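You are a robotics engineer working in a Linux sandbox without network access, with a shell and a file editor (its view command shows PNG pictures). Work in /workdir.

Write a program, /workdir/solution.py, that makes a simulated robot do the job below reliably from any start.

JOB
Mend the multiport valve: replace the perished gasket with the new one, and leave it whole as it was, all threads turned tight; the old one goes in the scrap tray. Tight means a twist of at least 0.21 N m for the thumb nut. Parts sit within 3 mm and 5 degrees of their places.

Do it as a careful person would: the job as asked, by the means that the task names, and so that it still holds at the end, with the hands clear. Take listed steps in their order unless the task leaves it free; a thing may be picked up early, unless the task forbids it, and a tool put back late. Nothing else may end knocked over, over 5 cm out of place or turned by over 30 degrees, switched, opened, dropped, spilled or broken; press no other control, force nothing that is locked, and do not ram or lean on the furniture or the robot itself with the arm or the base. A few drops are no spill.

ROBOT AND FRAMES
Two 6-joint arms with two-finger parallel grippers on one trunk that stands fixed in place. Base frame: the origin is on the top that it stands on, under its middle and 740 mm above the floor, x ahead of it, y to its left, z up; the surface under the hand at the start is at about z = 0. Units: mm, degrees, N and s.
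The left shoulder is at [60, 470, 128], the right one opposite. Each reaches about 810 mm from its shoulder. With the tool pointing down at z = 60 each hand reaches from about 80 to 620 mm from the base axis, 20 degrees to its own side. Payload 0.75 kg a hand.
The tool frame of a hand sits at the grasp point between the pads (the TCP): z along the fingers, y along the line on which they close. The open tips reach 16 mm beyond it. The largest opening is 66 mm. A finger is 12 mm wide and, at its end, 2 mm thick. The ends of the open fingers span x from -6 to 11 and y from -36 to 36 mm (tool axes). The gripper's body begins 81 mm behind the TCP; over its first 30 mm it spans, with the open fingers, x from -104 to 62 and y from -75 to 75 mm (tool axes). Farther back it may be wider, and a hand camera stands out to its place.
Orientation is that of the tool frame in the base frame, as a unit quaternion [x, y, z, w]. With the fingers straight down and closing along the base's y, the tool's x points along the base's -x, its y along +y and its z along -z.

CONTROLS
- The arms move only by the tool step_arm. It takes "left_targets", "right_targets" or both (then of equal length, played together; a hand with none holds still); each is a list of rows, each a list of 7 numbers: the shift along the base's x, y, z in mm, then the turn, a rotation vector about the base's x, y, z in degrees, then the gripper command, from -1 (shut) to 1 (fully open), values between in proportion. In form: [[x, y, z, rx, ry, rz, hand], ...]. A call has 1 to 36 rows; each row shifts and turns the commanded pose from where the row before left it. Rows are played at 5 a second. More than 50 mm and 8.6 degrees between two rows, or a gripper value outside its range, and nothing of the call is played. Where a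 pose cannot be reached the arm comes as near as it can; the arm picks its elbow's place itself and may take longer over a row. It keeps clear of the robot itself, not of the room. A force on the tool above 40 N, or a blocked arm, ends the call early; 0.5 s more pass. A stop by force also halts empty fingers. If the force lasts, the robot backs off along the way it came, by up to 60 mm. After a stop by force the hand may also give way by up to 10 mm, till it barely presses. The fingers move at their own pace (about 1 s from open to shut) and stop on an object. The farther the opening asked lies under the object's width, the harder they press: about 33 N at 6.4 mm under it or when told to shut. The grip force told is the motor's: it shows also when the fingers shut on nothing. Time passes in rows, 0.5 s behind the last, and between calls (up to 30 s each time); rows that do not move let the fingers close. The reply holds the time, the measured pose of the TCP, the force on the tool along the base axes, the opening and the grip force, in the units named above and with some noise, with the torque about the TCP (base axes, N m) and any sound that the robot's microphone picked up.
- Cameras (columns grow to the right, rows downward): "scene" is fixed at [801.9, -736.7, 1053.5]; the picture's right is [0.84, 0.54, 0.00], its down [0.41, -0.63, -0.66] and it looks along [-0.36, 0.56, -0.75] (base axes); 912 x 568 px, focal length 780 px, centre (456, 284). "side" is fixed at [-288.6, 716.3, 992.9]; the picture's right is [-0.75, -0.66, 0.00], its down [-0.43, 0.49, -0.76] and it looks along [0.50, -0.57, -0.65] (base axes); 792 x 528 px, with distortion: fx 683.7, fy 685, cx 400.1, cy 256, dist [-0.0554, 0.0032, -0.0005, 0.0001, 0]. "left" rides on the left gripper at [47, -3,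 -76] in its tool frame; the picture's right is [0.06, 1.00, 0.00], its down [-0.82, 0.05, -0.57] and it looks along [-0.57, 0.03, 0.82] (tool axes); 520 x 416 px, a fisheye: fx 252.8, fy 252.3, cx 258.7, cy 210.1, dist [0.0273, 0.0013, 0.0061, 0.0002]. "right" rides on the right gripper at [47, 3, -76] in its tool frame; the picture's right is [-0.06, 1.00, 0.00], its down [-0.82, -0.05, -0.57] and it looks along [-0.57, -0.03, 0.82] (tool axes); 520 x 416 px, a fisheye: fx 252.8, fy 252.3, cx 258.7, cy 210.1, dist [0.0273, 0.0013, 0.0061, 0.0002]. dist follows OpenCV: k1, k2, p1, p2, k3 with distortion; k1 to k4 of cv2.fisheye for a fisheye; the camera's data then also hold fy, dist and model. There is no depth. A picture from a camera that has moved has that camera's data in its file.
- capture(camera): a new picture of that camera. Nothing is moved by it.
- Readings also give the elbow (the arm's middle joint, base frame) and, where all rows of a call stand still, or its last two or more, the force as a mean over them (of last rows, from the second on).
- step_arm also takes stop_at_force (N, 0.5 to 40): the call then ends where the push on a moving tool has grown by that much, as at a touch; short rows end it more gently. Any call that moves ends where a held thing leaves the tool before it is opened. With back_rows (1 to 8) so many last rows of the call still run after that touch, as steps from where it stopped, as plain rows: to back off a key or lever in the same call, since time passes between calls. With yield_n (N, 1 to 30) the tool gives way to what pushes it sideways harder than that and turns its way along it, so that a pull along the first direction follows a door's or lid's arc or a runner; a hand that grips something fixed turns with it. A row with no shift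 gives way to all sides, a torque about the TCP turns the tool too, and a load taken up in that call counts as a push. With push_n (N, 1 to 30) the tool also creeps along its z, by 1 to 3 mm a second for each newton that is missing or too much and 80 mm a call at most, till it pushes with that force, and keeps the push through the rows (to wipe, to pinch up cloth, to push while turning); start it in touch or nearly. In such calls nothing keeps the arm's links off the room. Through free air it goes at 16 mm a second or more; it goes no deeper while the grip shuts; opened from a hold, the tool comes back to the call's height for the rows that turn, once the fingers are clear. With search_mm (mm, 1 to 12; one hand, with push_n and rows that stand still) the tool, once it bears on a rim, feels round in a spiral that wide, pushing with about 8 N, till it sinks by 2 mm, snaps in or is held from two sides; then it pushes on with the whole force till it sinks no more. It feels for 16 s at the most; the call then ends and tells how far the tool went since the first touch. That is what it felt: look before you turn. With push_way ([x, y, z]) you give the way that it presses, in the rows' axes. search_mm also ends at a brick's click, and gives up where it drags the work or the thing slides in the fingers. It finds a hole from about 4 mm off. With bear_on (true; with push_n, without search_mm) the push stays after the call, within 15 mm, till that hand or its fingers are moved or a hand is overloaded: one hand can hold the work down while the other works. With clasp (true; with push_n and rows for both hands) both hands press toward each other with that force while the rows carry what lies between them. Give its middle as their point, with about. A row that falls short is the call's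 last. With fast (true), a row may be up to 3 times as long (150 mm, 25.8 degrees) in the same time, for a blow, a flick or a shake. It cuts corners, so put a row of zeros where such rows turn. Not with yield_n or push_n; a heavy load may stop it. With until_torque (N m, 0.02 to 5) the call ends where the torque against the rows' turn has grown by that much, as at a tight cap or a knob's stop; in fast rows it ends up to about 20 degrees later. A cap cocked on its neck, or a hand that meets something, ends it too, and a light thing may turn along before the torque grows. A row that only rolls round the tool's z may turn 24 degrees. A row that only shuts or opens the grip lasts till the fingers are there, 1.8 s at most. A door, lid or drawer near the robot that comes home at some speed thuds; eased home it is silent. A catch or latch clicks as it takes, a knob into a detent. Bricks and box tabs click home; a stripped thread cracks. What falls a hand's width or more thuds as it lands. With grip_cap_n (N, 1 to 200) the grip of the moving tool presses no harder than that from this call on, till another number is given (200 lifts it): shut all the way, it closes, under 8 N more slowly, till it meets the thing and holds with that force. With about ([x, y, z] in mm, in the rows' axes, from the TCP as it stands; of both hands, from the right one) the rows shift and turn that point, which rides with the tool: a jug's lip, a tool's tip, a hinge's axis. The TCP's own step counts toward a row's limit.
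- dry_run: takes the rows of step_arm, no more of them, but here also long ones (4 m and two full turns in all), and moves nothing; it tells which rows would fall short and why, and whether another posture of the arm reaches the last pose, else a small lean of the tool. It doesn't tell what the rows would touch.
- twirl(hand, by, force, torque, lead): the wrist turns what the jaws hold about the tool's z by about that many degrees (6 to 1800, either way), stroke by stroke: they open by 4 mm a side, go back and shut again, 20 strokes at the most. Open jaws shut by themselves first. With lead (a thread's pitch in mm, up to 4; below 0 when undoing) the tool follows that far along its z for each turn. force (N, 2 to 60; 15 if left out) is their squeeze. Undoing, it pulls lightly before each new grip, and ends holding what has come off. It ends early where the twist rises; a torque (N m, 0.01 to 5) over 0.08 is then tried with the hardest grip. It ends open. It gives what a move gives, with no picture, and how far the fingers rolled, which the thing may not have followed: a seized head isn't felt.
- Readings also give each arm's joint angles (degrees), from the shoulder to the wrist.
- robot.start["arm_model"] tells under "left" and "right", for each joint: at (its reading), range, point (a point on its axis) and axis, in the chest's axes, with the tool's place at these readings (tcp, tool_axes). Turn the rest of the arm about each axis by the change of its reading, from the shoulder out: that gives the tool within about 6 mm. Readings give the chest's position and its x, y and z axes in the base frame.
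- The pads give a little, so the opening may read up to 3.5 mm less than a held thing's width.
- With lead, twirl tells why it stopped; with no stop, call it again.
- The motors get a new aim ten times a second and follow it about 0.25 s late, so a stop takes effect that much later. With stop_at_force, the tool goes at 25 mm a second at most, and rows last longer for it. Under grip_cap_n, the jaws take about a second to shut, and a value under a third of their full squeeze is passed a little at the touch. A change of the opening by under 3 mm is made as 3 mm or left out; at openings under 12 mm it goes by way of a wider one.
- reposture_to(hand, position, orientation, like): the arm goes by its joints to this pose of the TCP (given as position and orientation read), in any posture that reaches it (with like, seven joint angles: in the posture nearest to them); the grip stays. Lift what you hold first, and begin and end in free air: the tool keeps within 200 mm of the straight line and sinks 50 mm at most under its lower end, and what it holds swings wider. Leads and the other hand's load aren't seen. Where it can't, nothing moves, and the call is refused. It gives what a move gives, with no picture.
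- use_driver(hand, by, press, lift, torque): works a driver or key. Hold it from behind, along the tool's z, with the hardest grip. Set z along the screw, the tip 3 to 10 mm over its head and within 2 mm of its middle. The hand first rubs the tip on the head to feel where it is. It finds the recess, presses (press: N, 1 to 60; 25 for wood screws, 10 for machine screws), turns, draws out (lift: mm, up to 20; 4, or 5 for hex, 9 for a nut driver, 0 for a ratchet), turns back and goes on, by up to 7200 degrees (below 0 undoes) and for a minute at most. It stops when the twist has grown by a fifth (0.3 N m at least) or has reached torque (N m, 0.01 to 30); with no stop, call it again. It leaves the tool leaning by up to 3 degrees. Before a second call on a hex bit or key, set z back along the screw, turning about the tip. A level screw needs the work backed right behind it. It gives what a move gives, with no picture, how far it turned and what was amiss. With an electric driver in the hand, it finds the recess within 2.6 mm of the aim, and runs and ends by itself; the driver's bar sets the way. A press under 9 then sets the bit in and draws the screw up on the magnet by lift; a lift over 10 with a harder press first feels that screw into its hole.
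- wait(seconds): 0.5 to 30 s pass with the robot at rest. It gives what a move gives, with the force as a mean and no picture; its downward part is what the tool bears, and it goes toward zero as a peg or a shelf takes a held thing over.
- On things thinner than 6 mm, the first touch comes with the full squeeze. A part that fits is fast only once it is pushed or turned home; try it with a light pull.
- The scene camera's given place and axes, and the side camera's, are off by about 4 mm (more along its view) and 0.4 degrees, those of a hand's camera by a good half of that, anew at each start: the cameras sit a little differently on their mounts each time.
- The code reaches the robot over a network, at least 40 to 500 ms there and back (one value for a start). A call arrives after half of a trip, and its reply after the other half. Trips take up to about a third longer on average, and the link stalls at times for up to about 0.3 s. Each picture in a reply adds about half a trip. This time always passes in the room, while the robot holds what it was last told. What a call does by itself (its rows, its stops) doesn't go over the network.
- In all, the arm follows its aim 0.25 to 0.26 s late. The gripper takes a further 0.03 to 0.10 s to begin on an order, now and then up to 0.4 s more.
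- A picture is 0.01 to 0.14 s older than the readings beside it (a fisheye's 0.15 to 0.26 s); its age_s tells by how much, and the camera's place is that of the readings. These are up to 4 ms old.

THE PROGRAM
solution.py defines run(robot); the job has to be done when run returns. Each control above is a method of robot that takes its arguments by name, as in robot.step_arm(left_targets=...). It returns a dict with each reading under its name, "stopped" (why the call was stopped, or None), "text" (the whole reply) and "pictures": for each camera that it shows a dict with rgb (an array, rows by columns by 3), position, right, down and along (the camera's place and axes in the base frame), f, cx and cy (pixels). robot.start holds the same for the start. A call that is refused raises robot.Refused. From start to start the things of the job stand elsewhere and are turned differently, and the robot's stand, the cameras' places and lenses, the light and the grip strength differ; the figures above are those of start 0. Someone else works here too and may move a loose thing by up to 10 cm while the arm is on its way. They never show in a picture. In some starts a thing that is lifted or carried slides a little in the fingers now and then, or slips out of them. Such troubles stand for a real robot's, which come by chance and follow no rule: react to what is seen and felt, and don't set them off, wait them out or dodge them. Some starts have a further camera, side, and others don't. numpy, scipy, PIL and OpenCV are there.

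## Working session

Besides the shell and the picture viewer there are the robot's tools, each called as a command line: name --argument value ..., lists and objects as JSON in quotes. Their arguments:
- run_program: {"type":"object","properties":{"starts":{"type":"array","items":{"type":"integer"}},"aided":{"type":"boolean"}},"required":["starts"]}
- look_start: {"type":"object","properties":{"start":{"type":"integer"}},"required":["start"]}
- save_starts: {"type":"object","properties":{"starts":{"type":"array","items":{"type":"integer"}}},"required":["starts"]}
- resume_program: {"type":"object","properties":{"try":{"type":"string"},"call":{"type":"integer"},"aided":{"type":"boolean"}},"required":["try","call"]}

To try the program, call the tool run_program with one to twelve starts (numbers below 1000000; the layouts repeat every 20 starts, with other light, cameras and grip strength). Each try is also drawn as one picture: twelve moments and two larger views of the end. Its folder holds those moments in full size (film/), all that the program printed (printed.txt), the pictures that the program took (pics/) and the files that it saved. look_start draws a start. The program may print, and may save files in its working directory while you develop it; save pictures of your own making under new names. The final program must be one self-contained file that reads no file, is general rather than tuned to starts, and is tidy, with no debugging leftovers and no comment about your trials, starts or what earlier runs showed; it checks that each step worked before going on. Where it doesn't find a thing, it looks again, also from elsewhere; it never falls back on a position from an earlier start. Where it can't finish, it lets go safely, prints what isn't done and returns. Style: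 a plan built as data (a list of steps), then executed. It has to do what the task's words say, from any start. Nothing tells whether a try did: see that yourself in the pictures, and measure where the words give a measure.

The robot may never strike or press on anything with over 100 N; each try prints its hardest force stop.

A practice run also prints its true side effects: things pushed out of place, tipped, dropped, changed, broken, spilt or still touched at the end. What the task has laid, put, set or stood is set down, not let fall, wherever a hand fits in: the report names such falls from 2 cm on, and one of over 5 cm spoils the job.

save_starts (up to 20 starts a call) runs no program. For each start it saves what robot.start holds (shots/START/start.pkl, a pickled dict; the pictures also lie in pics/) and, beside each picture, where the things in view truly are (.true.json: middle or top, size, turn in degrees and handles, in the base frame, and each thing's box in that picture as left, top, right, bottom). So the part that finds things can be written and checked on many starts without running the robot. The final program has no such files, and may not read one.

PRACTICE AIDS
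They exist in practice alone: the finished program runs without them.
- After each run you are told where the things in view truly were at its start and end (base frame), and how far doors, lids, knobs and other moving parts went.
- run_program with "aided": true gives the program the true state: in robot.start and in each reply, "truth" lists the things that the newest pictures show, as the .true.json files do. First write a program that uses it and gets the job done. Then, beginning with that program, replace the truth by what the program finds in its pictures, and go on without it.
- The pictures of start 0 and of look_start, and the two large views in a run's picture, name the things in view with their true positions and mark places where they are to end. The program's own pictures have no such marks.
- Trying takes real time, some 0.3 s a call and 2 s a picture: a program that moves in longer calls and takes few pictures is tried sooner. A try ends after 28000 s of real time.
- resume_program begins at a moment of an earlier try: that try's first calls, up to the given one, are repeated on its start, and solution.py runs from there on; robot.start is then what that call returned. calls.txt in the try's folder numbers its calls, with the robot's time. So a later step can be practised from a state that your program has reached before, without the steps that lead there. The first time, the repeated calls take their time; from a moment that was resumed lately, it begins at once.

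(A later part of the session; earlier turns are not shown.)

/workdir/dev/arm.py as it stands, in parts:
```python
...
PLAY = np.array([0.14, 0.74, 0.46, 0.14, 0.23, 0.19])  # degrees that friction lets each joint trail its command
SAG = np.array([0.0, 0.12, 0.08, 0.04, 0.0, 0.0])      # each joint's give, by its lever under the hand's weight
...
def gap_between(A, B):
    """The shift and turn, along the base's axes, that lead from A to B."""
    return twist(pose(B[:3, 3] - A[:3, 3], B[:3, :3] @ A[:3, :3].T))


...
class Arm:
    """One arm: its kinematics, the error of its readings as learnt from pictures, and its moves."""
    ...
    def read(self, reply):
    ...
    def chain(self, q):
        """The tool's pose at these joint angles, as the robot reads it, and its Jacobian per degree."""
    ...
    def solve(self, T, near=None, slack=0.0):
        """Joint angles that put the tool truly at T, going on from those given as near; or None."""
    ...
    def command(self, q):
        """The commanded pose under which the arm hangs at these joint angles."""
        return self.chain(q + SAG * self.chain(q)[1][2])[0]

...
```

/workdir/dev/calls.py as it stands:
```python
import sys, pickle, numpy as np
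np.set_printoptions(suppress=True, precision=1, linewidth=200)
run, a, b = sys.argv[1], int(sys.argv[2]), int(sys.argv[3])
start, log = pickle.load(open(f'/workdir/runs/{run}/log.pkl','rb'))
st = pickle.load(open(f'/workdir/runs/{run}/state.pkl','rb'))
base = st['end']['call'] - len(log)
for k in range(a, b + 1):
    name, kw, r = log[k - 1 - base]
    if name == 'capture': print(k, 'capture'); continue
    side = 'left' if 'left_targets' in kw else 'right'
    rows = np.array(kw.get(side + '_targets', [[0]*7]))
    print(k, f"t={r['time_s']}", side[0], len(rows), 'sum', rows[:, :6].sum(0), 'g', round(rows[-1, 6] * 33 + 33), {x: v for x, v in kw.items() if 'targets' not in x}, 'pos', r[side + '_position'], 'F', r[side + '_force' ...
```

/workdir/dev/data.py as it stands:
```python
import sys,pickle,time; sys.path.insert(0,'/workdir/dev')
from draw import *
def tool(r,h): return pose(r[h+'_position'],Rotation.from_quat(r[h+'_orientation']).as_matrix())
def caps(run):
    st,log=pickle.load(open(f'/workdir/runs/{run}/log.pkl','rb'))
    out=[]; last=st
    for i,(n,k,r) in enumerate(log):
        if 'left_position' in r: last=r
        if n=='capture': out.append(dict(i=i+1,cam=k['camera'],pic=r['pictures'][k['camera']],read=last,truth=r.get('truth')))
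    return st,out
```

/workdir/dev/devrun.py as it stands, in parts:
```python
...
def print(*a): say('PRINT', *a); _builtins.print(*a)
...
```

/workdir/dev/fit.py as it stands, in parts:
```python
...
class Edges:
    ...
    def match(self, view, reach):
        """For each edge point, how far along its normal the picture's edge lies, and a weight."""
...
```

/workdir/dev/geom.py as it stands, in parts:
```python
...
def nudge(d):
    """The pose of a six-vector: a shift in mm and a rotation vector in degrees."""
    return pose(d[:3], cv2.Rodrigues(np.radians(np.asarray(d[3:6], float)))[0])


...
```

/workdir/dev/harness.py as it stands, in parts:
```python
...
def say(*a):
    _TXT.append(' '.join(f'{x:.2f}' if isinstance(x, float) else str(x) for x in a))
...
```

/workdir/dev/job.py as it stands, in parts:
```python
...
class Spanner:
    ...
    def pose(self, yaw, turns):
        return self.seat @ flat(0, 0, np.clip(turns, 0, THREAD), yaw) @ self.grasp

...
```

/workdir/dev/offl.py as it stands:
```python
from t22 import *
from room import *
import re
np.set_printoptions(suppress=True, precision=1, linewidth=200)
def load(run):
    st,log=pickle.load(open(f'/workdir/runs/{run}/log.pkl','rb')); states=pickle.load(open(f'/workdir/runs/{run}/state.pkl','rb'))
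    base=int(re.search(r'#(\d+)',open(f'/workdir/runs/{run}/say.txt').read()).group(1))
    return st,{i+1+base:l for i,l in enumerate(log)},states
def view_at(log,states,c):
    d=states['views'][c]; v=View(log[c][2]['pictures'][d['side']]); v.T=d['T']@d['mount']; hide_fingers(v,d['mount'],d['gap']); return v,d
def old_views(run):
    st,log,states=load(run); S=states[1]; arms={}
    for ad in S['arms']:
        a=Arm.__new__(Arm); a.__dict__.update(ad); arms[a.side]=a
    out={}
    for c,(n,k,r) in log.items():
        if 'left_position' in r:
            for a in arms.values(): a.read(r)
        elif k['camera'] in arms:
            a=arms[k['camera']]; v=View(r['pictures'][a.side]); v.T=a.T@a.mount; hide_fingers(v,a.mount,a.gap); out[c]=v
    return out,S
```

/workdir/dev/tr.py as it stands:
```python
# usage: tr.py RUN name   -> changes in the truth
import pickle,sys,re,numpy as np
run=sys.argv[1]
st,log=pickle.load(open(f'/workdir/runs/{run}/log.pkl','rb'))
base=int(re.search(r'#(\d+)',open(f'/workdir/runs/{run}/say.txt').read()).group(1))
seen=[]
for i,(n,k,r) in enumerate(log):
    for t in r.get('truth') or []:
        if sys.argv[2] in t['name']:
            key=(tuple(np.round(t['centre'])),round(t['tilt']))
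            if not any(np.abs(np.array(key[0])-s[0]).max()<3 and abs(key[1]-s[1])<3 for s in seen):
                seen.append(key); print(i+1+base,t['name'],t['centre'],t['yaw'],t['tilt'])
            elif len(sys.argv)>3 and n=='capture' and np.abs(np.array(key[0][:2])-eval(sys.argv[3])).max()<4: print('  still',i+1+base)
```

View /workdir/pics/v.png

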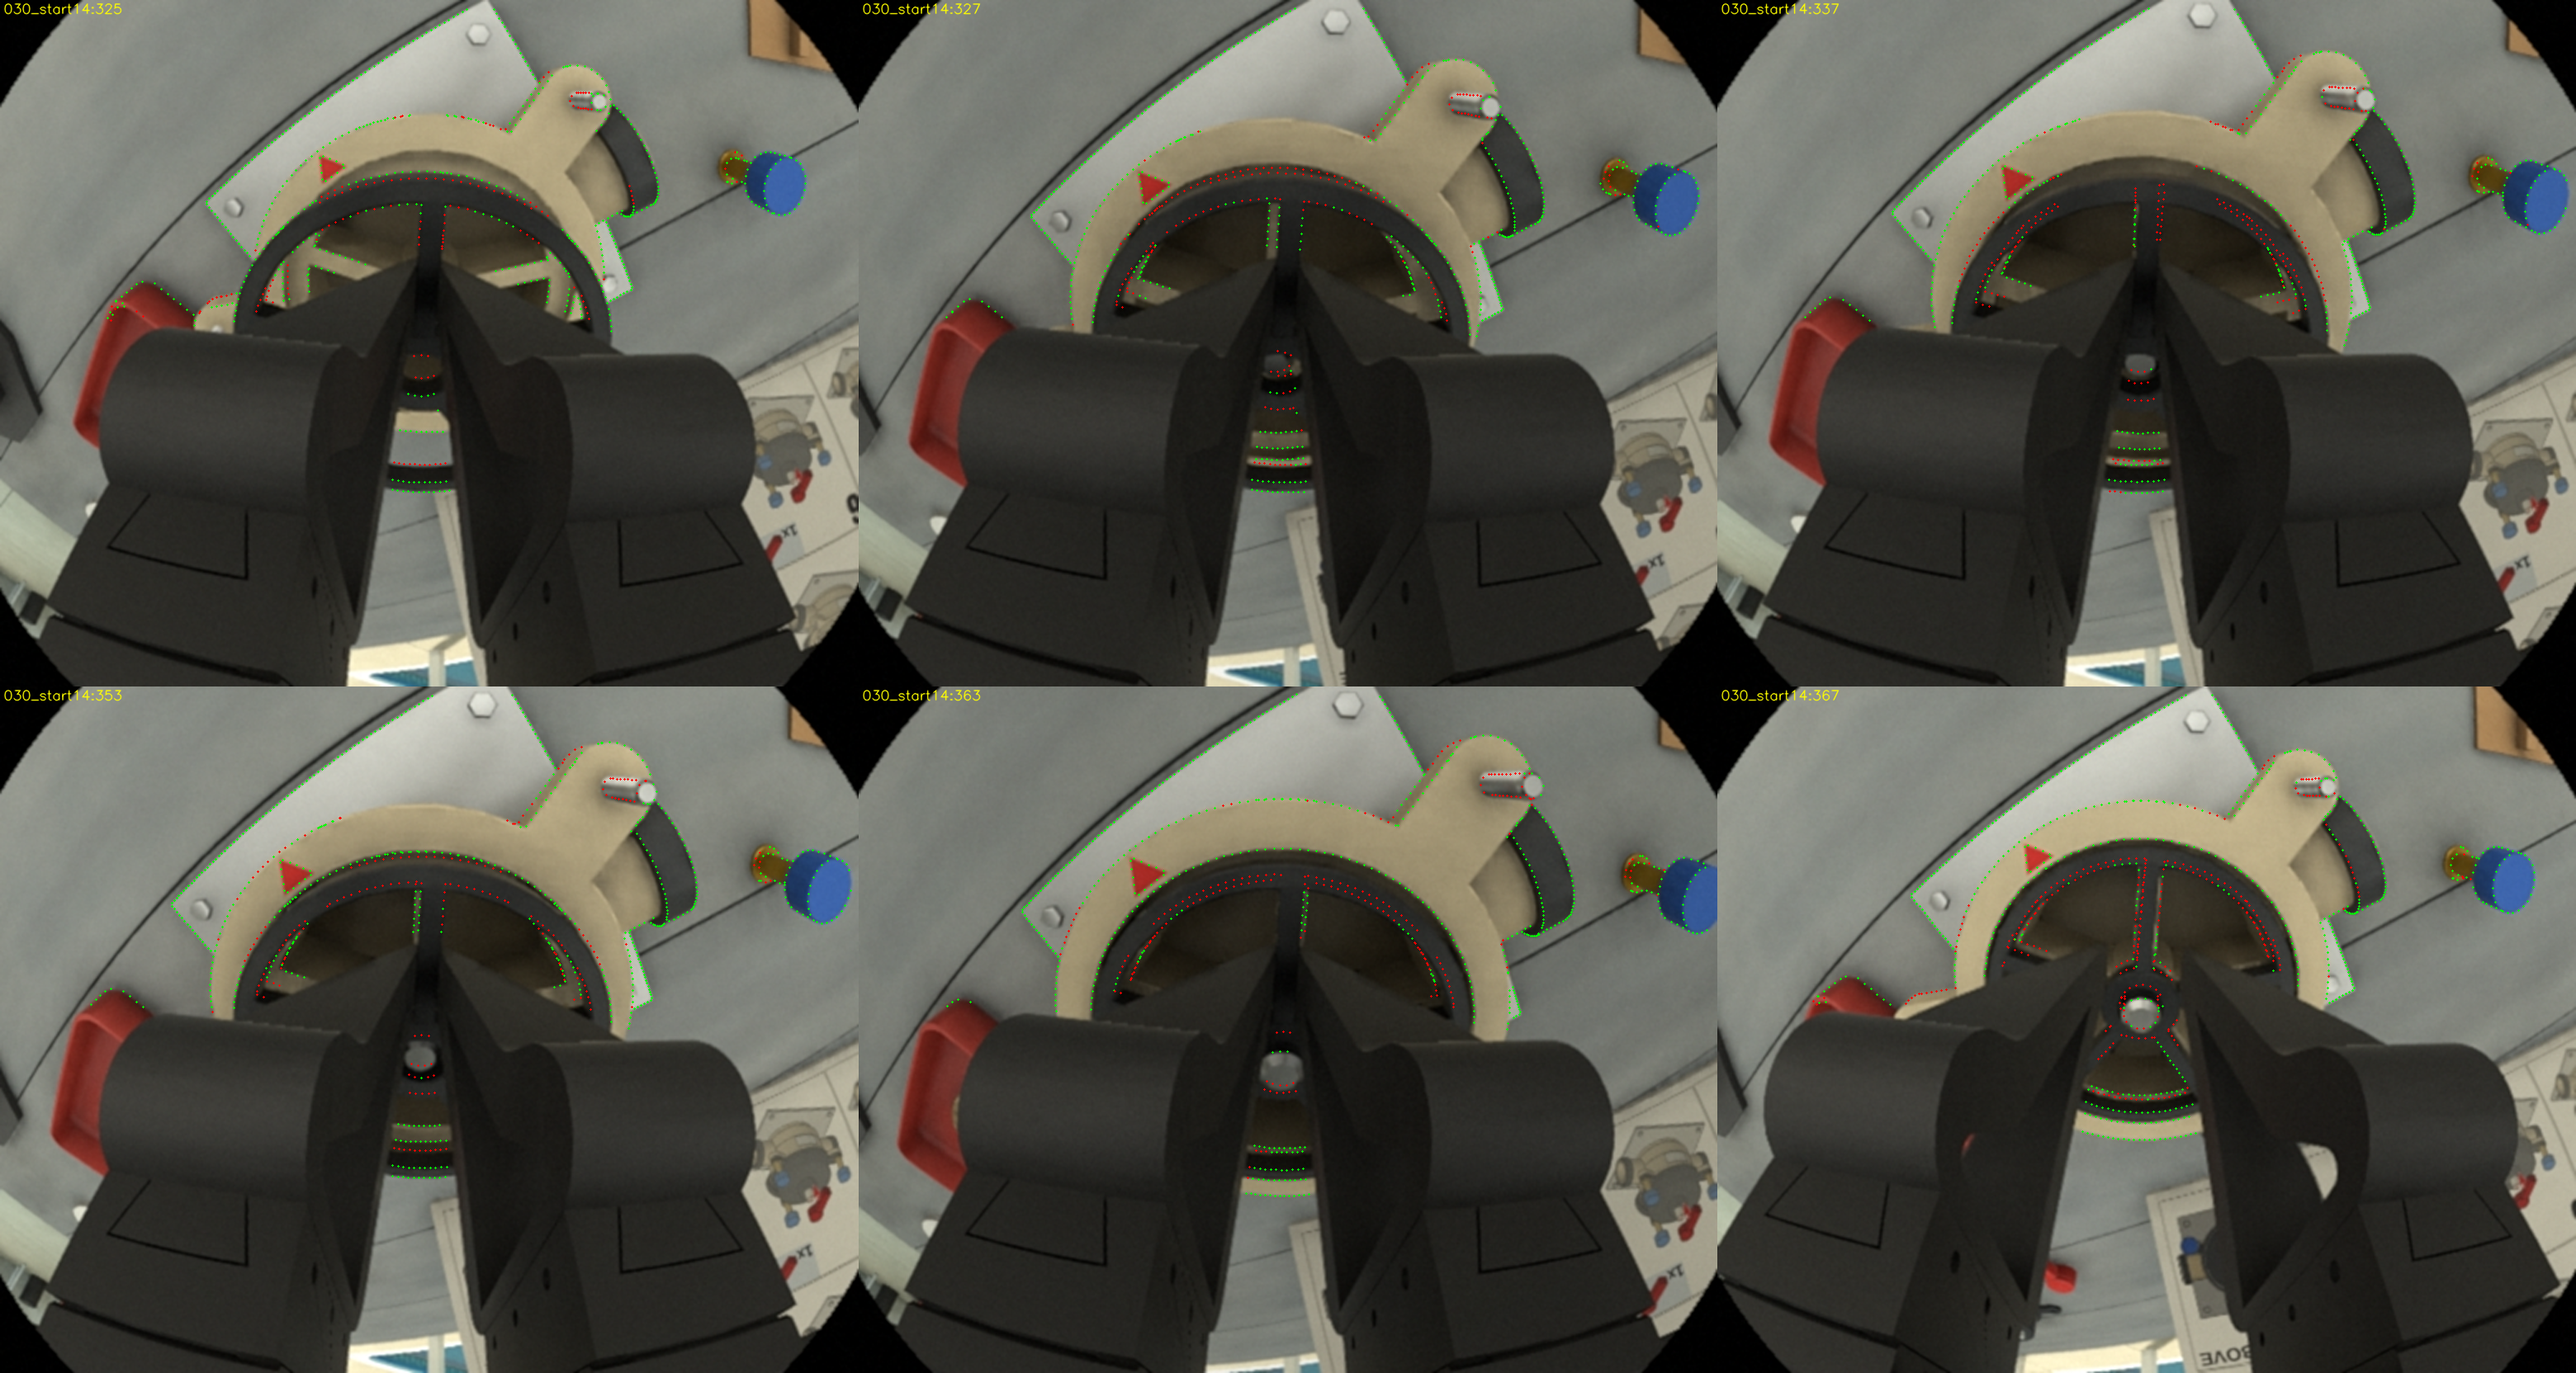

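```bash
cd /workdir; python3 - <<'E'
import pickle,glob,numpy as np
np.set_printoptions(suppress=True, precision=1, linewidth=200)
for d in sorted(glob.glob('runs/026*')+glob.glob('runs/030*')):
    st,log=pickle.load(open(d+'/log.pkl','rb'))
    for i,(n,k,r) in enumerate(log):
        if n=='step_arm' and 'search_mm' in k:
            side='left' if 'left_targets' in k else 'right'
            out=f"{d[5:]:12s} {i+1} {str(r['stopped'])[33:50]:18s} Fz {r[side+'_force'][2]:5.1f} |"
            p=np.array(r[side+'_position']); c=0
            for n2,k2,r2 in log[i+1:i+4]:
                if n2!='step_arm': out+=' cap'; continue
                rows=np.array(k2[side+'_targets']); c+=rows[:,2].sum()
                out+=f" cmd {c:5.1f} dz {r2[side+'_position'][2]-p[2]:5.1f} F {r2[side+'_force'][2]:5.1f} |"
            print(out)
E
```

```text
026_start15  584  sank and bears a  Fz  -0.9 | cmd   2.6 dz   0.9 F  -2.6 | cmd  -3.7 dz   0.0 F  10.9 | cmd  -5.3 dz   0.0 F  12.1 |
026_start3   500 sank and bears ag  Fz   1.0 | cmd   2.8 dz   2.8 F  -2.8 | cmd  -3.7 dz  -0.2 F   6.7 | cmd  -5.3 dz  -0.2 F   5.5 |
026_start4   570  sank and bears a  Fz  -0.9 | cmd   2.7 dz   2.6 F  -1.6 | cmd  -3.6 dz   0.2 F   1.6 | cmd  -5.2 dz   0.1 F   9.4 |
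026_start4   640  sank and bears a  Fz   6.5 | cmd   2.7 dz   4.3 F  -3.0 | cmd  -4.1 dz   0.4 F   2.3 | cmd  -1.6 dz   0.4 F  -3.9 |
026_start7   577  sank and bears a  Fz   4.5 | cmd   3.1 dz   0.8 F  -3.0 | cmd   1.6 dz   1.9 F  -1.2 | cmd  10.2 dz   2.0 F  -1.7 |
030_start1   448 sank and bears ag  Fz   0.0 | cmd   2.7 dz   3.8 F  -2.4 | cmd  -3.8 dz   0.1 F   0.1 | cmd  -5.6 dz   0.1 F   5.6 |
030_start10  439  sank and bears a  Fz   2.3 | cmd   3.6 dz   6.2 F  -4.0 | cmd  -3.1 dz   5.9 F  10.0 | cap
030_start12  496 sank and bears ag  Fz   1.7 | cmd   3.1 dz   2.5 F  -1.4 | cmd  -3.6 dz   0.0 F   4.2 | cmd  -5.4 dz   0.0 F   9.8 |
030_start14  524 sank and bears ag  Fz   6.6 | cmd   2.9 dz   3.0 F  -4.0 | cmd   1.3 dz   3.2 F   0.3 | cap
030_start14  598  sank and bears a  Fz   0.8 | cmd   2.8 dz   2.2 F  -3.5 | cmd  -3.4 dz   0.3 F   5.8 | cmd  -4.9 dz   0.2 F  12.1 |
030_start18  439                    Fz  -8.1 | cmd  -6.0 dz   0.3 F  -0.4 | cmd  -4.8 dz   0.4 F  -1.7 | cmd  -8.5 dz   0.5 F   8.8 |
030_start18  589  sank and bears a  Fz   3.6 | cmd   3.0 dz   3.4 F  -2.6 | cmd  -3.5 dz   0.1 F   6.8 | cmd  -0.3 dz   1.3 F  -3.2 |
030_start25  518 sank and bears ag  Fz  -0.3 | cmd  22.5 dz  14.3 F  -5.4 | cmd   7.9 dz  11.8 F   2.1 | cap
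```

```bash
cd /workdir/dev; cat > t37.py <<'E'
# where is the command after a stop? compare with the next long free rise
from offl import *
import glob
for d in sorted(glob.glob('../runs/030*'))[:9]:
    run=d.split('/')[-1]; st,log,states=load(run)
    arms={}
    for ad in states[1]['arms']:
        a=Arm.__new__(Arm); a.__dict__.update(ad); arms[a.side]=a
    cs=sorted(log)
    for c in cs:
        n,k,r=log[c]
        if n!='step_arm' or not r['stopped']: continue
        kind='search' if 'search_mm' in k else 'torque' if 'until_torque' in k else 'force'
        side='left' if 'left_targets' in k else 'right'; a=arms[side]; a.read(r); q0=a.q.copy(); aim=a.chain(q0)[0]
        for c2 in range(c+1,c+30):
            if c2 not in log: break
            n2,k2,r2=log[c2]
            if n2!='step_arm': continue
            if side+'_targets' not in k2 or r2['stopped'] or 'push_n' in k2: break
            rows=np.array(k2[side+'_targets']); qb=a.q.copy(); a.read(r2)
            for row in rows: s=nudge(row[:6]); aim=pose(aim[:3,3]+s[:3,3],s[:3,:3]@aim[:3,:3])
            if rows[:,2].sum()>25 and len(rows)<12:
                want=a.command(a.q+np.clip(12*(a.q-qb),-PLAY,PLAY))
                J=a.chain(q0)[1]; off=np.linalg.solve(J,gap_between(aim,want))
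                print(run[4:],c,kind,'cmd-meas at stop: xyz',gap_between(aim,want)[:3],'joints',off.round(2).tolist(),'sag',(SAG*J[2]).round(2)[1:3].tolist()); break
E
python3 t37.py | head -50
```

```text
start1 448 search cmd-meas at stop: xyz [-1.1 -2.   8.7] joints [0.19, -0.83, -0.38, 0.06, 0.08, -0.25] sag [-0.96, -0.43]
start1 494 torque cmd-meas at stop: xyz [0.3 0.6 9.5] joints [-0.16, -0.15, -1.53, 0.42, 1.22, -1.85] sag [-1.13, -0.41]
start1 579 torque cmd-meas at stop: xyz [-0.6 -1.7  6.1] joints [-0.0, -0.57, -0.47, 0.28, 0.39, 1.12] sag [-0.72, -0.48]
start1 667 torque cmd-meas at stop: xyz [1.3 0.6 9.6] joints [0.32, -0.32, -1.68, -0.98, 1.43, 0.19] sag [-0.92, -0.31]
start1 704 force cmd-meas at stop: xyz [-0.5 -0.9  8. ] joints [0.31, -0.33, -1.15, -0.52, 1.14, 0.27] sag [-0.9, -0.4]
start10 439 search cmd-meas at stop: xyz [ 0.5  1.  11.6] joints [-0.05, -0.92, -0.43, 0.18, 0.09, -0.38] sag [-1.18, -0.48]
start10 499 torque cmd-meas at stop: xyz [ 0.3 -0.4 22.2] joints [-0.37, -2.74, 0.87, 0.92, -0.91, -1.95] sag [-1.18, -0.48]
start10 566 torque cmd-meas at stop: xyz [ 0.9 -2.1  6.6] joints [0.47, -0.44, -0.62, -1.03, 0.19, 2.4] sag [-0.92, -0.41]
start10 635 torque cmd-meas at stop: xyz [0.  1.1 6.6] joints [-0.35, -0.67, -0.26, 0.95, 0.08, -2.92] sag [-0.92, -0.41]
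start10 673 force cmd-meas at stop: xyz [ 0.9  1.8 10.4] joints [-0.06, -0.88, -0.43, 0.17, -0.26, 0.12] sag [-1.09, -0.43]
start12 467 torque cmd-meas at stop: xyz [ 0.6  1.  15.4] joints [-0.44, -1.07, -1.06, 1.1, 0.78, -2.34] sag [-1.09, -0.43]
start12 496 search cmd-meas at stop: xyz [ 0.5 -1.7  8.4] joints [0.16, -0.8, -0.53, -0.39, 0.28, 0.68] sag [-0.85, -0.44]
start12 550 torque cmd-meas at stop: xyz [ 1.  -1.7  7.7] joints [-0.65, -0.92, -0.15, 1.33, -0.2, 0.85] sag [-0.85, -0.43]
start12 623 torque cmd-meas at stop: xyz [0.2 1.3 7.9] joints [-0.24, -0.52, -0.78, 0.53, 0.85, -1.89] sag [-0.85, -0.43]
start12 662 force cmd-meas at stop: xyz [ 0.7  0.7 11.3] joints [0.0, -1.24, -0.12, -0.13, -0.26, 0.27] sag [-1.03, -0.44]
start14 497 torque cmd-meas at stop: xyz [ 0.1  0.7 10.7] joints [-0.32, -0.67, -0.95, 0.89, 0.9, -2.47] sag [-1.04, -0.41]
start14 524 search cmd-meas at stop: xyz [ 2.5 -1.1  8.5] joints [-0.21, -1.01, -0.0, -0.08, -0.56, 0.18] sag [-0.99, -0.43]
start14 571 torque cmd-meas at stop: xyz [0.  0.7 8.9] joints [-0.3, -0.45, -0.93, 0.81, 0.8, -1.89] sag [-1.08, -0.41]
start14 598 search cmd-meas at stop: xyz [0.7 0.7 6.5] joints [-0.0, -0.71, -0.38, -0.11, 0.28, 0.12] sag [-0.78, -0.4]
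start14 635 torque cmd-meas at stop: xyz [-1.4  0.9  6.5] joints [-0.05, -0.77, -0.32, 0.62, 0.4, -2.02] sag [-0.78, -0.39]
start14 672 force cmd-meas at stop: xyz [0.5 2.  7. ] joints [-0.04, 0.05, -1.42, 0.21, 1.18, -0.29] sag [-0.96, -0.42]
start16 521 torque cmd-meas at stop: xyz [0.4 1.2 8.7] joints [-0.23, -0.64, -0.62, 0.66, 0.35, -1.55] sag [-1.05, -0.42]
start16 588 torque cmd-meas at stop: xyz [-0.1 -2.4  8.1] joints [0.48, -0.38, -1.0, -0.88, 0.64, 2.29] sag [-0.97, -0.4]
start16 657 torque cmd-meas at stop: xyz [0.1 2.1 5.9] joints [-0.38, -0.3, -0.84, 0.97, 0.6, -2.04] sag [-0.79, -0.4]
start16 693 force cmd-meas at stop: xyz [1.  1.1 9.3] joints [0.01, -0.03, -1.74, -0.13, 1.69, -0.16] sag [-0.97, -0.42]
start17 471 torque cmd-meas at stop: xyz [ 0.1 -1.3  9.7] joints [0.48, -0.69, -0.66, -1.12, 0.37, 1.76] sag [-1.08, -0.42]
start17 538 torque cmd-meas at stop: xyz [ 0.3 -1.1  6.3] joints [-0.01, -0.98, 0.14, 0.09, -0.5, 1.28] sag [-0.85, -0.4]
start17 604 torque cmd-meas at stop: xyz [0.2 1.2 7.2] joints [0.66, -0.06, -1.37, -1.31, 1.46, -0.61] sag [-0.84, -0.35]
start17 642 force cmd-meas at stop: xyz [-0.8 -0.7 14.5] joints [0.07, -1.42, -0.45, 0.11, 0.25, 0.14] sag [-1.02, -0.43]
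start18 440 force cmd-meas at stop: xyz [-2.2 -4.1 12.6] joints [0.4, -1.34, 0.15, 0.07, -0.75, 0.01] sag [-1.18, -0.44]
start18 487 torque cmd-meas at stop: xyz [-1.   0.2 26. ] joints [0.38, -3.14, 0.91, -0.87, -0.76, 2.2] sag [-1.19, -0.48]
start18 553 torque cmd-meas at stop: xyz [ 2.4 -1.8  7.3] joints [0.0, -0.4, -0.82, -0.42, 0.37, 1.54] sag [-0.93, -0.41]
start18 589 search cmd-meas at stop: xyz [ 1.5 -0.7  6.7] joints [-0.1, -1.18, 0.46, -0.27, -0.65, -0.23] sag [-0.92, -0.42]
start18 638 torque cmd-meas at stop: xyz [1.3 2.5 6.9] joints [0.4, -0.18, -1.07, -0.93, 0.65, -1.3] sag [-0.92, -0.41]
start18 679 force cmd-meas at stop: xyz [ 0.7 -1.  10. ] joints [0.08, -0.78, -0.54, -0.25, 0.09, 0.06] sag [-1.11, -0.42]
start22 492 torque cmd-meas at stop: xyz [ 0.1 -1.4  7.5] joints [0.4, -0.44, -0.72, -0.89, 0.46, 2.3] sag [-1.04, -0.41]
start22 576 torque cmd-meas at stop: xyz [ 0.4 -1.9  6.4] joints [-0.3, -0.47, -0.5, 0.74, 0.43, 0.83] sag [-0.81, -0.48]
start22 659 torque cmd-meas at stop: xyz [-0.1  0.9  6.8] joints [0.5, -0.44, -1.03, -0.9, 0.86, -0.27] sag [-0.82, -0.28]
start22 703 force cmd-meas at stop: xyz [-0.  -2.2  8. ] joints [0.06, -0.47, -0.78, 0.04, 0.21, -0.17] sag [-0.99, -0.42]
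```

```bash
cd /workdir/dev; python3 calls.py 030_start18 483 498 | cut -c1-200; grep -n "#48[3-9] \|#49[0-6] " ../runs/030_start18/say.txt | cut -c1-170
```

```text
483 t=1192.7 l 18 sum [   4.5    4.1   -1.7    7.1   -4.7 -129. ] g 0 {'grip_cap_n': 24, 'until_torque': 0.2} pos [372.9, -5.1, 124.5] F [-11.6, 15.5, 0.2] gap 27.5 19.2  
484 t=1197.3 l 19 sum [ -4.3  -3.4   1.5  -7.5   4.4 129. ] g 42 {} pos [370.1, -8.1, 125.4] F [-7.1, 12.3, -2.7] gap 42.6 0.1  
485 t=1203.1 l 18 sum [   4.2    3.2   -1.2    7.    -4.7 -129. ] g 0 {'grip_cap_n': 24, 'until_torque': 0.2} pos [372.5, -5.8, 123.7] F [-11.5, 15.1, 0.1] gap 27.5 19.4  
486 t=1207.7 l 19 sum [ -4.3  -3.4   1.5  -7.5   4.5 129. ] g 42 {} pos [369.7, -9.5, 126.8] F [-6.9, 13.4, -3.5] gap 42.6 0.2  
487 t=1213.6 l 18 sum [   4.5    3.7   -2.9    6.9   -4.7 -129. ] g 0 {'grip_cap_n': 24, 'until_torque': 0.2} pos [371.8, -5.9, 126.0] F [6.5, -8.1, 8.0] gap 27.4 19.0  stopped in row 15 (left hand): 
488 t=1214.6 l 2 sum [ 2.3 -1.3  3.9  0.1 -0.7 -9. ] g 0 {'grip_cap_n': 200} pos [371.9, -5.8, 125.9] F [-9.8, 11.8, -6.3] gap 27.2 32.3  
489 t=1215.6 l 2 sum [ 0.1  0.  -0.2  0.3 -0.1 -5.3] g 0 {'grip_cap_n': 200} pos [372.1, -5.8, 125.8] F [-6.2, 7.8, -6.6] gap 27.2 32.0  
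490 t=1216.3 l 1 sum [-1.3  0.   6.2 -0.6  0.3  4.1] g 0 {} pos [372.1, -5.9, 125.8] F [2.3, -2.9, -0.4] gap 27.0 32.1  
491 t=1218.7 l 8 sum [-2.8 -0.2  4.7 -3.1  1.  44.2] g 42 {} pos [370.7, -8.1, 130.7] F [4.8, -7.2, -1.6] gap 42.1 0.1  
492 t=1219.7 l 2 sum [  0.9   2.  -19.2   1.6   1.4  -2.1] g 42 {} pos [369.5, -5.4, 124.5] F [2.4, -6.4, 2.5] gap 42.1 0.1  
493 t=1222.1 l 9 sum [ 1.2 -1.4 38.9 -0.3 -0.3 -0. ] g 42 {} pos [370.4, -6.3, 161.4] F [-5.2, 8.5, -3.5] gap 42.1 0.0  
494 capture
495 t=1226.8 l 15 sum [-209.6  144.5  -88.7   11.6    4.7  -20.3] g 42 {} pos [161.9, 137.3, 83.6] F [-0.5, -0.3, 3.8] gap 42.1 0.2  
496 capture
497 t=1229.0 l 6 sum [ -1.8   0.5 -38.1  -0.3  -0.1  -0.1] g 42 {} pos [162.1, 136.8, 45.2] F [-0.1, -1.1, 3.6] gap 42.1 0.0  
498 t=1230.4 l 4 sum [-0.8 -0.9  6.4 -1.5 -0.2 -0.3] g 42 {} pos [160.9, 138.7, 43.7] F [1.8, -8.0, -1.3] gap 42.1 0.1  
349:#483 t=1193    swing shut yaw 240 turns 0.59 tq -0.06 off [-0.3 -0.9 -0.1 -0.4  0.1 -0. ] gap 27.50 F [-11.6, 15.5, 0.2] 
350:#484 t=1197    swing open yaw 370 turns 0.59 tq -0.04 off [-0.1 -0.2  0.6  0.  -0.   0. ] gap 42.60 F [-7.1, 12.3, -2.7] 
351:#485 t=1203    swing shut yaw 240 turns 0.22 tq -0.06 off [ 0.1 -0.2  0.1 -0.1  0.1  0. ] gap 27.50 F [-11.5, 15.1, 0.1] 
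352:#486 t=1208    swing open yaw 370 turns 0.22 tq -0.00 off [ 0.2  1.1 -1.3 -0.2 -0.  -0. ] gap 42.60 F [-6.9, 13.4, -3.5] 
353:  #487 t=1213.6 step_arm ['stopped in row 15 (left hand): the torque grew by the amount asked; the commanded pose is now the measured one'] STOPPED stopped in row 15 
354:#487 t=1214    swing shut yaw 271 turns -0.05 tq -0.29 off [-0.1  0.3 -1.3  0.3 -0.1  0. ] gap 27.40 F [6.5, -8.1, 8.0] STOP
355:#488 t=1215    swing shut yaw 266 turns -0.07 tq 0.29 off [ 0.   0.1 -1.5  0.1 -0.5  0. ] gap 27.20 F [-9.8, 11.8, -6.3] 
356:#489 t=1216    swing shut yaw 261 turns -0.08 tq 0.39 off [-0.1  0.2 -1.4  0.1 -0.5  0. ] gap 27.20 F [-6.2, 7.8, -6.6] 
357:#491 t=1219    swing open yaw 307 turns -0.08 tq 0.04 off [-0.2  1.7 -5.1  0.3  0.7 -0. ] gap 42.10 F [4.8, -7.2, -1.6] 
358:#494 t=1222 look left arm [-0.  -0.1  0.   0.   0.   0. ] cover:123/0.77 rotor:46/0.73 old gasket:40/0.90 nut 1:97/0.95 nut 3:43/0.90 tray:43/0.82 body:85/0.73
361:==== step 16 fit_in ('nut 2',) #494 t=1222 real 731 cpu 46
362:#496 t=1227 look left arm [0. 0. 0. 0. 0. 0.] lever:42/0.84 cover:44/0.67 nut 2:57/0.92 body:78/0.40
```

```bash
cd /workdir; python3 - <<'E'
import re,glob,numpy as np,collections
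S=collections.defaultdict(list)
for d in sorted(glob.glob('runs/026*')+glob.glob('runs/030*')):
    L=open(d+'/say.txt').read().split('\n'); step=''; k=0
    for i,l in enumerate(L):
        if l.startswith('==== step'): step=l.split()[2]; k=0; seq=[]; S[step].append((d[5:],seq))
        if ' look ' in l:
            m=re.match(r'\s+(.*) moved',L[i+1])
            if m:
                s=re.search(re.escape(m.group(1))+r':(\d+)/([\d.]+)',l)
                if s: seq.append(float(s.group(2)))
for step in S:
    seqs=[s for _,s in S[step] if s]
    if not seqs: continue
    print(step,'first',np.percentile([s[0] for s in seqs],[0,10,50]).round(2),'min',np.percentile([min(s) for s in seqs],[0,10,50]).round(2),'last',np.percentile([s[-1] for s in seqs],[0,10,50]).round(2))
for d,s in S['11']: print(d,s)
E
```

```text
1 first [0.66 0.88 0.92] min [0.04 0.65 0.83] last [0.04 0.79 0.88]
2 first [0.87 0.88 0.92] min [0.87 0.88 0.92] last [0.87 0.88 0.92]
3 first [0.88 0.89 0.93] min [0.68 0.73 0.82] last [0.81 0.83 0.9 ]
4 first [0.87 0.89 0.94] min [0.87 0.89 0.94] last [0.87 0.89 0.94]
5 first [0.86 0.89 0.92] min [0.7  0.72 0.8 ] last [0.82 0.87 0.92]
6 first [0.51 0.89 0.92] min [0.51 0.89 0.92] last [0.51 0.89 0.92]
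7 first [0.   0.84 0.89] min [0.   0.7  0.78] last [0.   0.84 0.92]
8 first [0.84 0.87 0.92] min [0.82 0.84 0.88] last [0.85 0.86 0.91]
9 first [0.79 0.82 0.84] min [0.76 0.78 0.81] last [0.78 0.8  0.82]
10 first [0.57 0.59 0.68] min [0.57 0.59 0.66] last [0.72 0.75 0.81]
11 first [0.69 0.74 0.78] min [0.4  0.49 0.61] last [0.45 0.54 0.76]
12 first [0.77 0.79 0.82] min [0.71 0.76 0.8 ] last [0.76 0.79 0.83]
13 first [0.81 0.83 0.85] min [0.81 0.81 0.85] last [0.81 0.86 0.93]
14 first [0.   0.84 0.9 ] min [0.   0.71 0.79] last [0.86 0.87 0.92]
15 first [0.81 0.86 0.92] min [0.81 0.86 0.9 ] last [0.87 0.88 0.91]
16 first [0.   0.87 0.92] min [0.   0.71 0.76] last [0.   0.81 0.91]
17 first [0.79 0.85 0.92] min [0.79 0.85 0.91] last [0.86 0.89 0.92]
18 first [0.   0.83 0.9 ] min [0.   0.57 0.74] last [0.65 0.75 0.91]
19 first [0.51 0.57 0.88] min [0.5  0.52 0.88] last [0.5  0.52 0.9 ]
20 first [0.83 0.85 0.98] min [0.83 0.85 0.98] last [0.83 0.85 0.98]
21 first [0.69 0.81 0.87] min [0.67 0.69 0.8 ] last [0.67 0.81 0.9 ]
22 first [0.9  0.91 0.92] min [0.9  0.9  0.92] last [0.9  0.9  0.92]
026_start0 [0.82, 0.82, 0.71, 0.57, 0.58, 0.65]
026_start11 [0.77, 0.91, 0.74, 0.55, 0.56, 0.5]
026_start13 [0.8, 0.72, 0.72, 0.69, 0.73, 0.68]
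026_start15 [0.74, 0.71, 0.65, 0.68, 0.66, 0.85]
026_start2 [0.76, 0.8, 0.71, 0.66, 0.66, 0.86]
026_start3 [0.84, 0.77, 0.66, 0.7, 0.68, 0.77]
026_start4 [0.85, 0.8, 0.66, 0.72, 0.7, 0.69]
026_start5 [0.82, 0.79, 0.74, 0.71, 0.61, 0.88]
026_start6 [0.79, 0.72, 0.69, 0.68, 0.71, 0.8]
026_start7 [0.78, 0.74, 0.67, 0.61, 0.63, 0.86]
026_start8 [0.78, 0.73, 0.68, 0.53, 0.49, 0.78]
030_start1 [0.77, 0.8, 0.79, 0.69, 0.52, 0.76, 0.84]
030_start10 [0.78, 0.8, 0.73, 0.71, 0.68, 0.64, 0.75]
030_start12 [0.74, 0.74, 0.63, 0.54, 0.53, 0.67, 0.74]
030_start14 [0.85, 0.88, 0.69, 0.52, 0.4, 0.71, 0.54, 0.59, 0.66, 0.45]
030_start16 [0.92, 0.91, 0.8, 0.56, 0.5, 0.57, 0.54]
030_start17 [0.74, 0.78, 0.63, 0.71, 0.67, 0.7, 0.66]
030_start18 [0.69, 0.8, 0.6, 0.44, 0.52, 0.69, 0.62]
030_start22 [0.76, 0.76, 0.74, 0.64, 0.54, 0.76, 0.76]
030_start25 [0.77, 0.87, 0.75, 0.73, 0.68, 0.65, 0.77]
030_start26 [0.8, 0.76, 0.67, 0.62, 0.71, 0.76, 0.79]
```

```bash
cd /workdir; grep -n -B1 -A6 "wide nut . 0.00" runs/030_start16/say.txt runs/030_start18/say.txt | cut -c20-220 | head -30; grep -A2 "wide nut 3 0.5" runs/030_start25/say.txt runs/030_start22/say.txt -h | grep look | cut -c1-160
```

```text
y.txt-265-==== step 14 fit_in ('nut 1',) #403 t=1004 real 609 cpu 39
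y.txt:266:wide nut 1 0.00 0.00
y.txt-267-#406 t=1015 look right arm [-0.3 -0.3  0.1 -0.1  0.2  0.1] cover:3/1.00 nut 1:0/0.00 nut 3:80/0.91 body:66/0.45
y.txt-268-       nut 1 moved [ 0.   0.1 -0.   0.1 -0.1  0.1] at [ 403.3 -161.6    0.6] y-0 t0.3 true [411, -239, 23] y104 t0 err [-7.7 77.5  0.6]
y.txt-269-#408 t=1019 look right arm [ 0.2 -0.1  0.   0.   0.  -0. ] lever:36/0.97 cover:139/0.86 rotor:26/1.00 nut 3:30/0.95 body:147/0.83
y.txt-270-#408 t=1019 spot nut 1 [ 316.6 -229.3   14.2] y-164 t90 24 0.71 0.63 true [335, -222, 15] y-163 t90 err [ 3.7 -0.9 -0.8]
y.txt-271-#410 t=1026 look right arm [ 0.2 -0.2  0.1  0.   0.  -0. ] lever:53/0.93 old gasket:7/0.74 nut 1:108/0.85 nut 3:52/0.93 tray:77/0.73 body:86/0.52
y.txt-272-       nut 1 moved [-0.  -0.1  0.3 -0.2  0.1  0. ] at [ 316.8 -229.3   14.3] y-164 t90.4 true [335, -222, 15] y-163 t90 err [ 3.9 -0.8 -0.8]

y.txt-407-==== step 18 fit_in ('nut 3',) #560 t=1416 real 840 cpu 51
y.txt:408:wide nut 3 0.00 0.00
y.txt-409-#563 t=1425 look right arm [ 0.7  0.6 -0.2 -0.  -0.2  0. ] nut 3:0/0.00 tray:57/0.79 body:69/0.52
y.txt-410-       nut 3 moved [ 0.1 -0.   0.  -0.1 -0.  -0. ] at [ 448.7 -155.2    0.5] y-45 t0.3 true [442, -82, 23] y99 t0 err [  6.6 -73.3   0.5]
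y.txt-411-#565 t=1430 look right arm [-0.4  0.5 -0.2 -0.  -0.1 -0. ] lever:14/1.00 cover:161/0.87 rotor:27/1.00 old gasket:62/0.91 nut 1:47/0.96 nut 2:34/0.88 tray:96/0.87 body:129/0.67
y.txt-412-#565 t=1430 spot nut 3 none
y.txt-413-#567 t=1435 look right arm [0. 0. 0. 0. 0. 0.] cover:44/0.83 nut 1:42/0.85 body:53/0.72
y.txt-414-#567 t=1435 spot nut 3 [441.2 -82.9   0.1] y-0 t0 29 0.94 0.67 true [442, -82, 23] y99 t0 err [-0.8 -1.   0.1]
#184 t=510 look right arm [0. 0. 0. 0. 0. 0.] cover:176/0.82 rotor:38/0.68 new gasket:13/0.97 nut 3:84/0.51 body:52/0.81
#629 t=1565 look right arm [0. 0. 0. 0. 0. 0.] cover:165/0.78 rotor:38/0.71 nut 2:21/0.41 nut 3:78/0.51 body:41/0.73
#687 t=1808 look right arm [0. 0. 0. 0. 0. 0.] cover:191/0.82 rotor:27/0.62 nut 2:13/0.23 nut 3:85/0.52 body:49/0.66
#596 t=1497 look right arm [-0.8  0.1 -0.4  0.   0.2  0. ] cover:211/0.75 rotor:28/0.91 nut 1:62/0.80 nut 3:58/0.56 tray:29/0.71 body:143/0.67
#598 t=1500 look right arm [0.1 0.3 0.1 0.  0.1 0. ] cover:212/0.78 rotor:1/1.00 nut 1:44/0.74 nut 3:67/0.59 tray:42/0.76 body:147/0.65
```

```bash
cd /workdir/dev; python3 tr.py 030_start16 nut | awk '$1>=400 && $1<=412'; python3 calls.py 030_start16 403 410 | cut -c1-170; python3 ov.py 3 0.5 030_start25:184,629 030_start22:596
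```

```text
405 thumb nut [335.0, -222.0, 15.0] 107.0 90
403 capture
404 t=1010.5 l 22 sum [ 35.8 535.8  81.8   9.4  11.6  74.6] g 56 {} pos [279.3, 486.2, 265.8] F [6.7, 0.0, 3.7] gap 56.1 0.0  
405 t=1014.9 r 17 sum [ 123.1  343.4 -173.    -0.4   -0.2   46.5] g 42 {} pos [403.4, -158.1, 84.6] F [-6.9, -6.7, 0.2] gap 41.8 0.0  
406 capture
407 t=1018.7 r 10 sum [ -6.1  -7.7 166.5   1.8  -0.9  -6.8] g 66 {} pos [402.8, -157.2, 237.7] F [0.1, 0.0, -5.6] gap 66.0 0.0  
408 capture
409 t=1026.4 r 11 sum [ -44.1  -56.2 -185.5    1.2    0.3  -21.3] g 42 {} pos [356.8, -215.4, 61.4] F [7.6, 6.4, -1.9] gap 41.8 0.1  
410 capture
184 cover:176/0.82 rotor:38/0.68 new gasket:13/0.97 nut 3:83/0.51 body:51/0.80
629 cover:165/0.77 rotor:38/0.71 nut 2:21/0.41 nut 3:79/0.51 body:40/0.70
596 cover:207/0.74 rotor:28/0.91 nut 1:63/0.80 nut 3:60/0.57 tray:29/0.73 body:143/0.68
```

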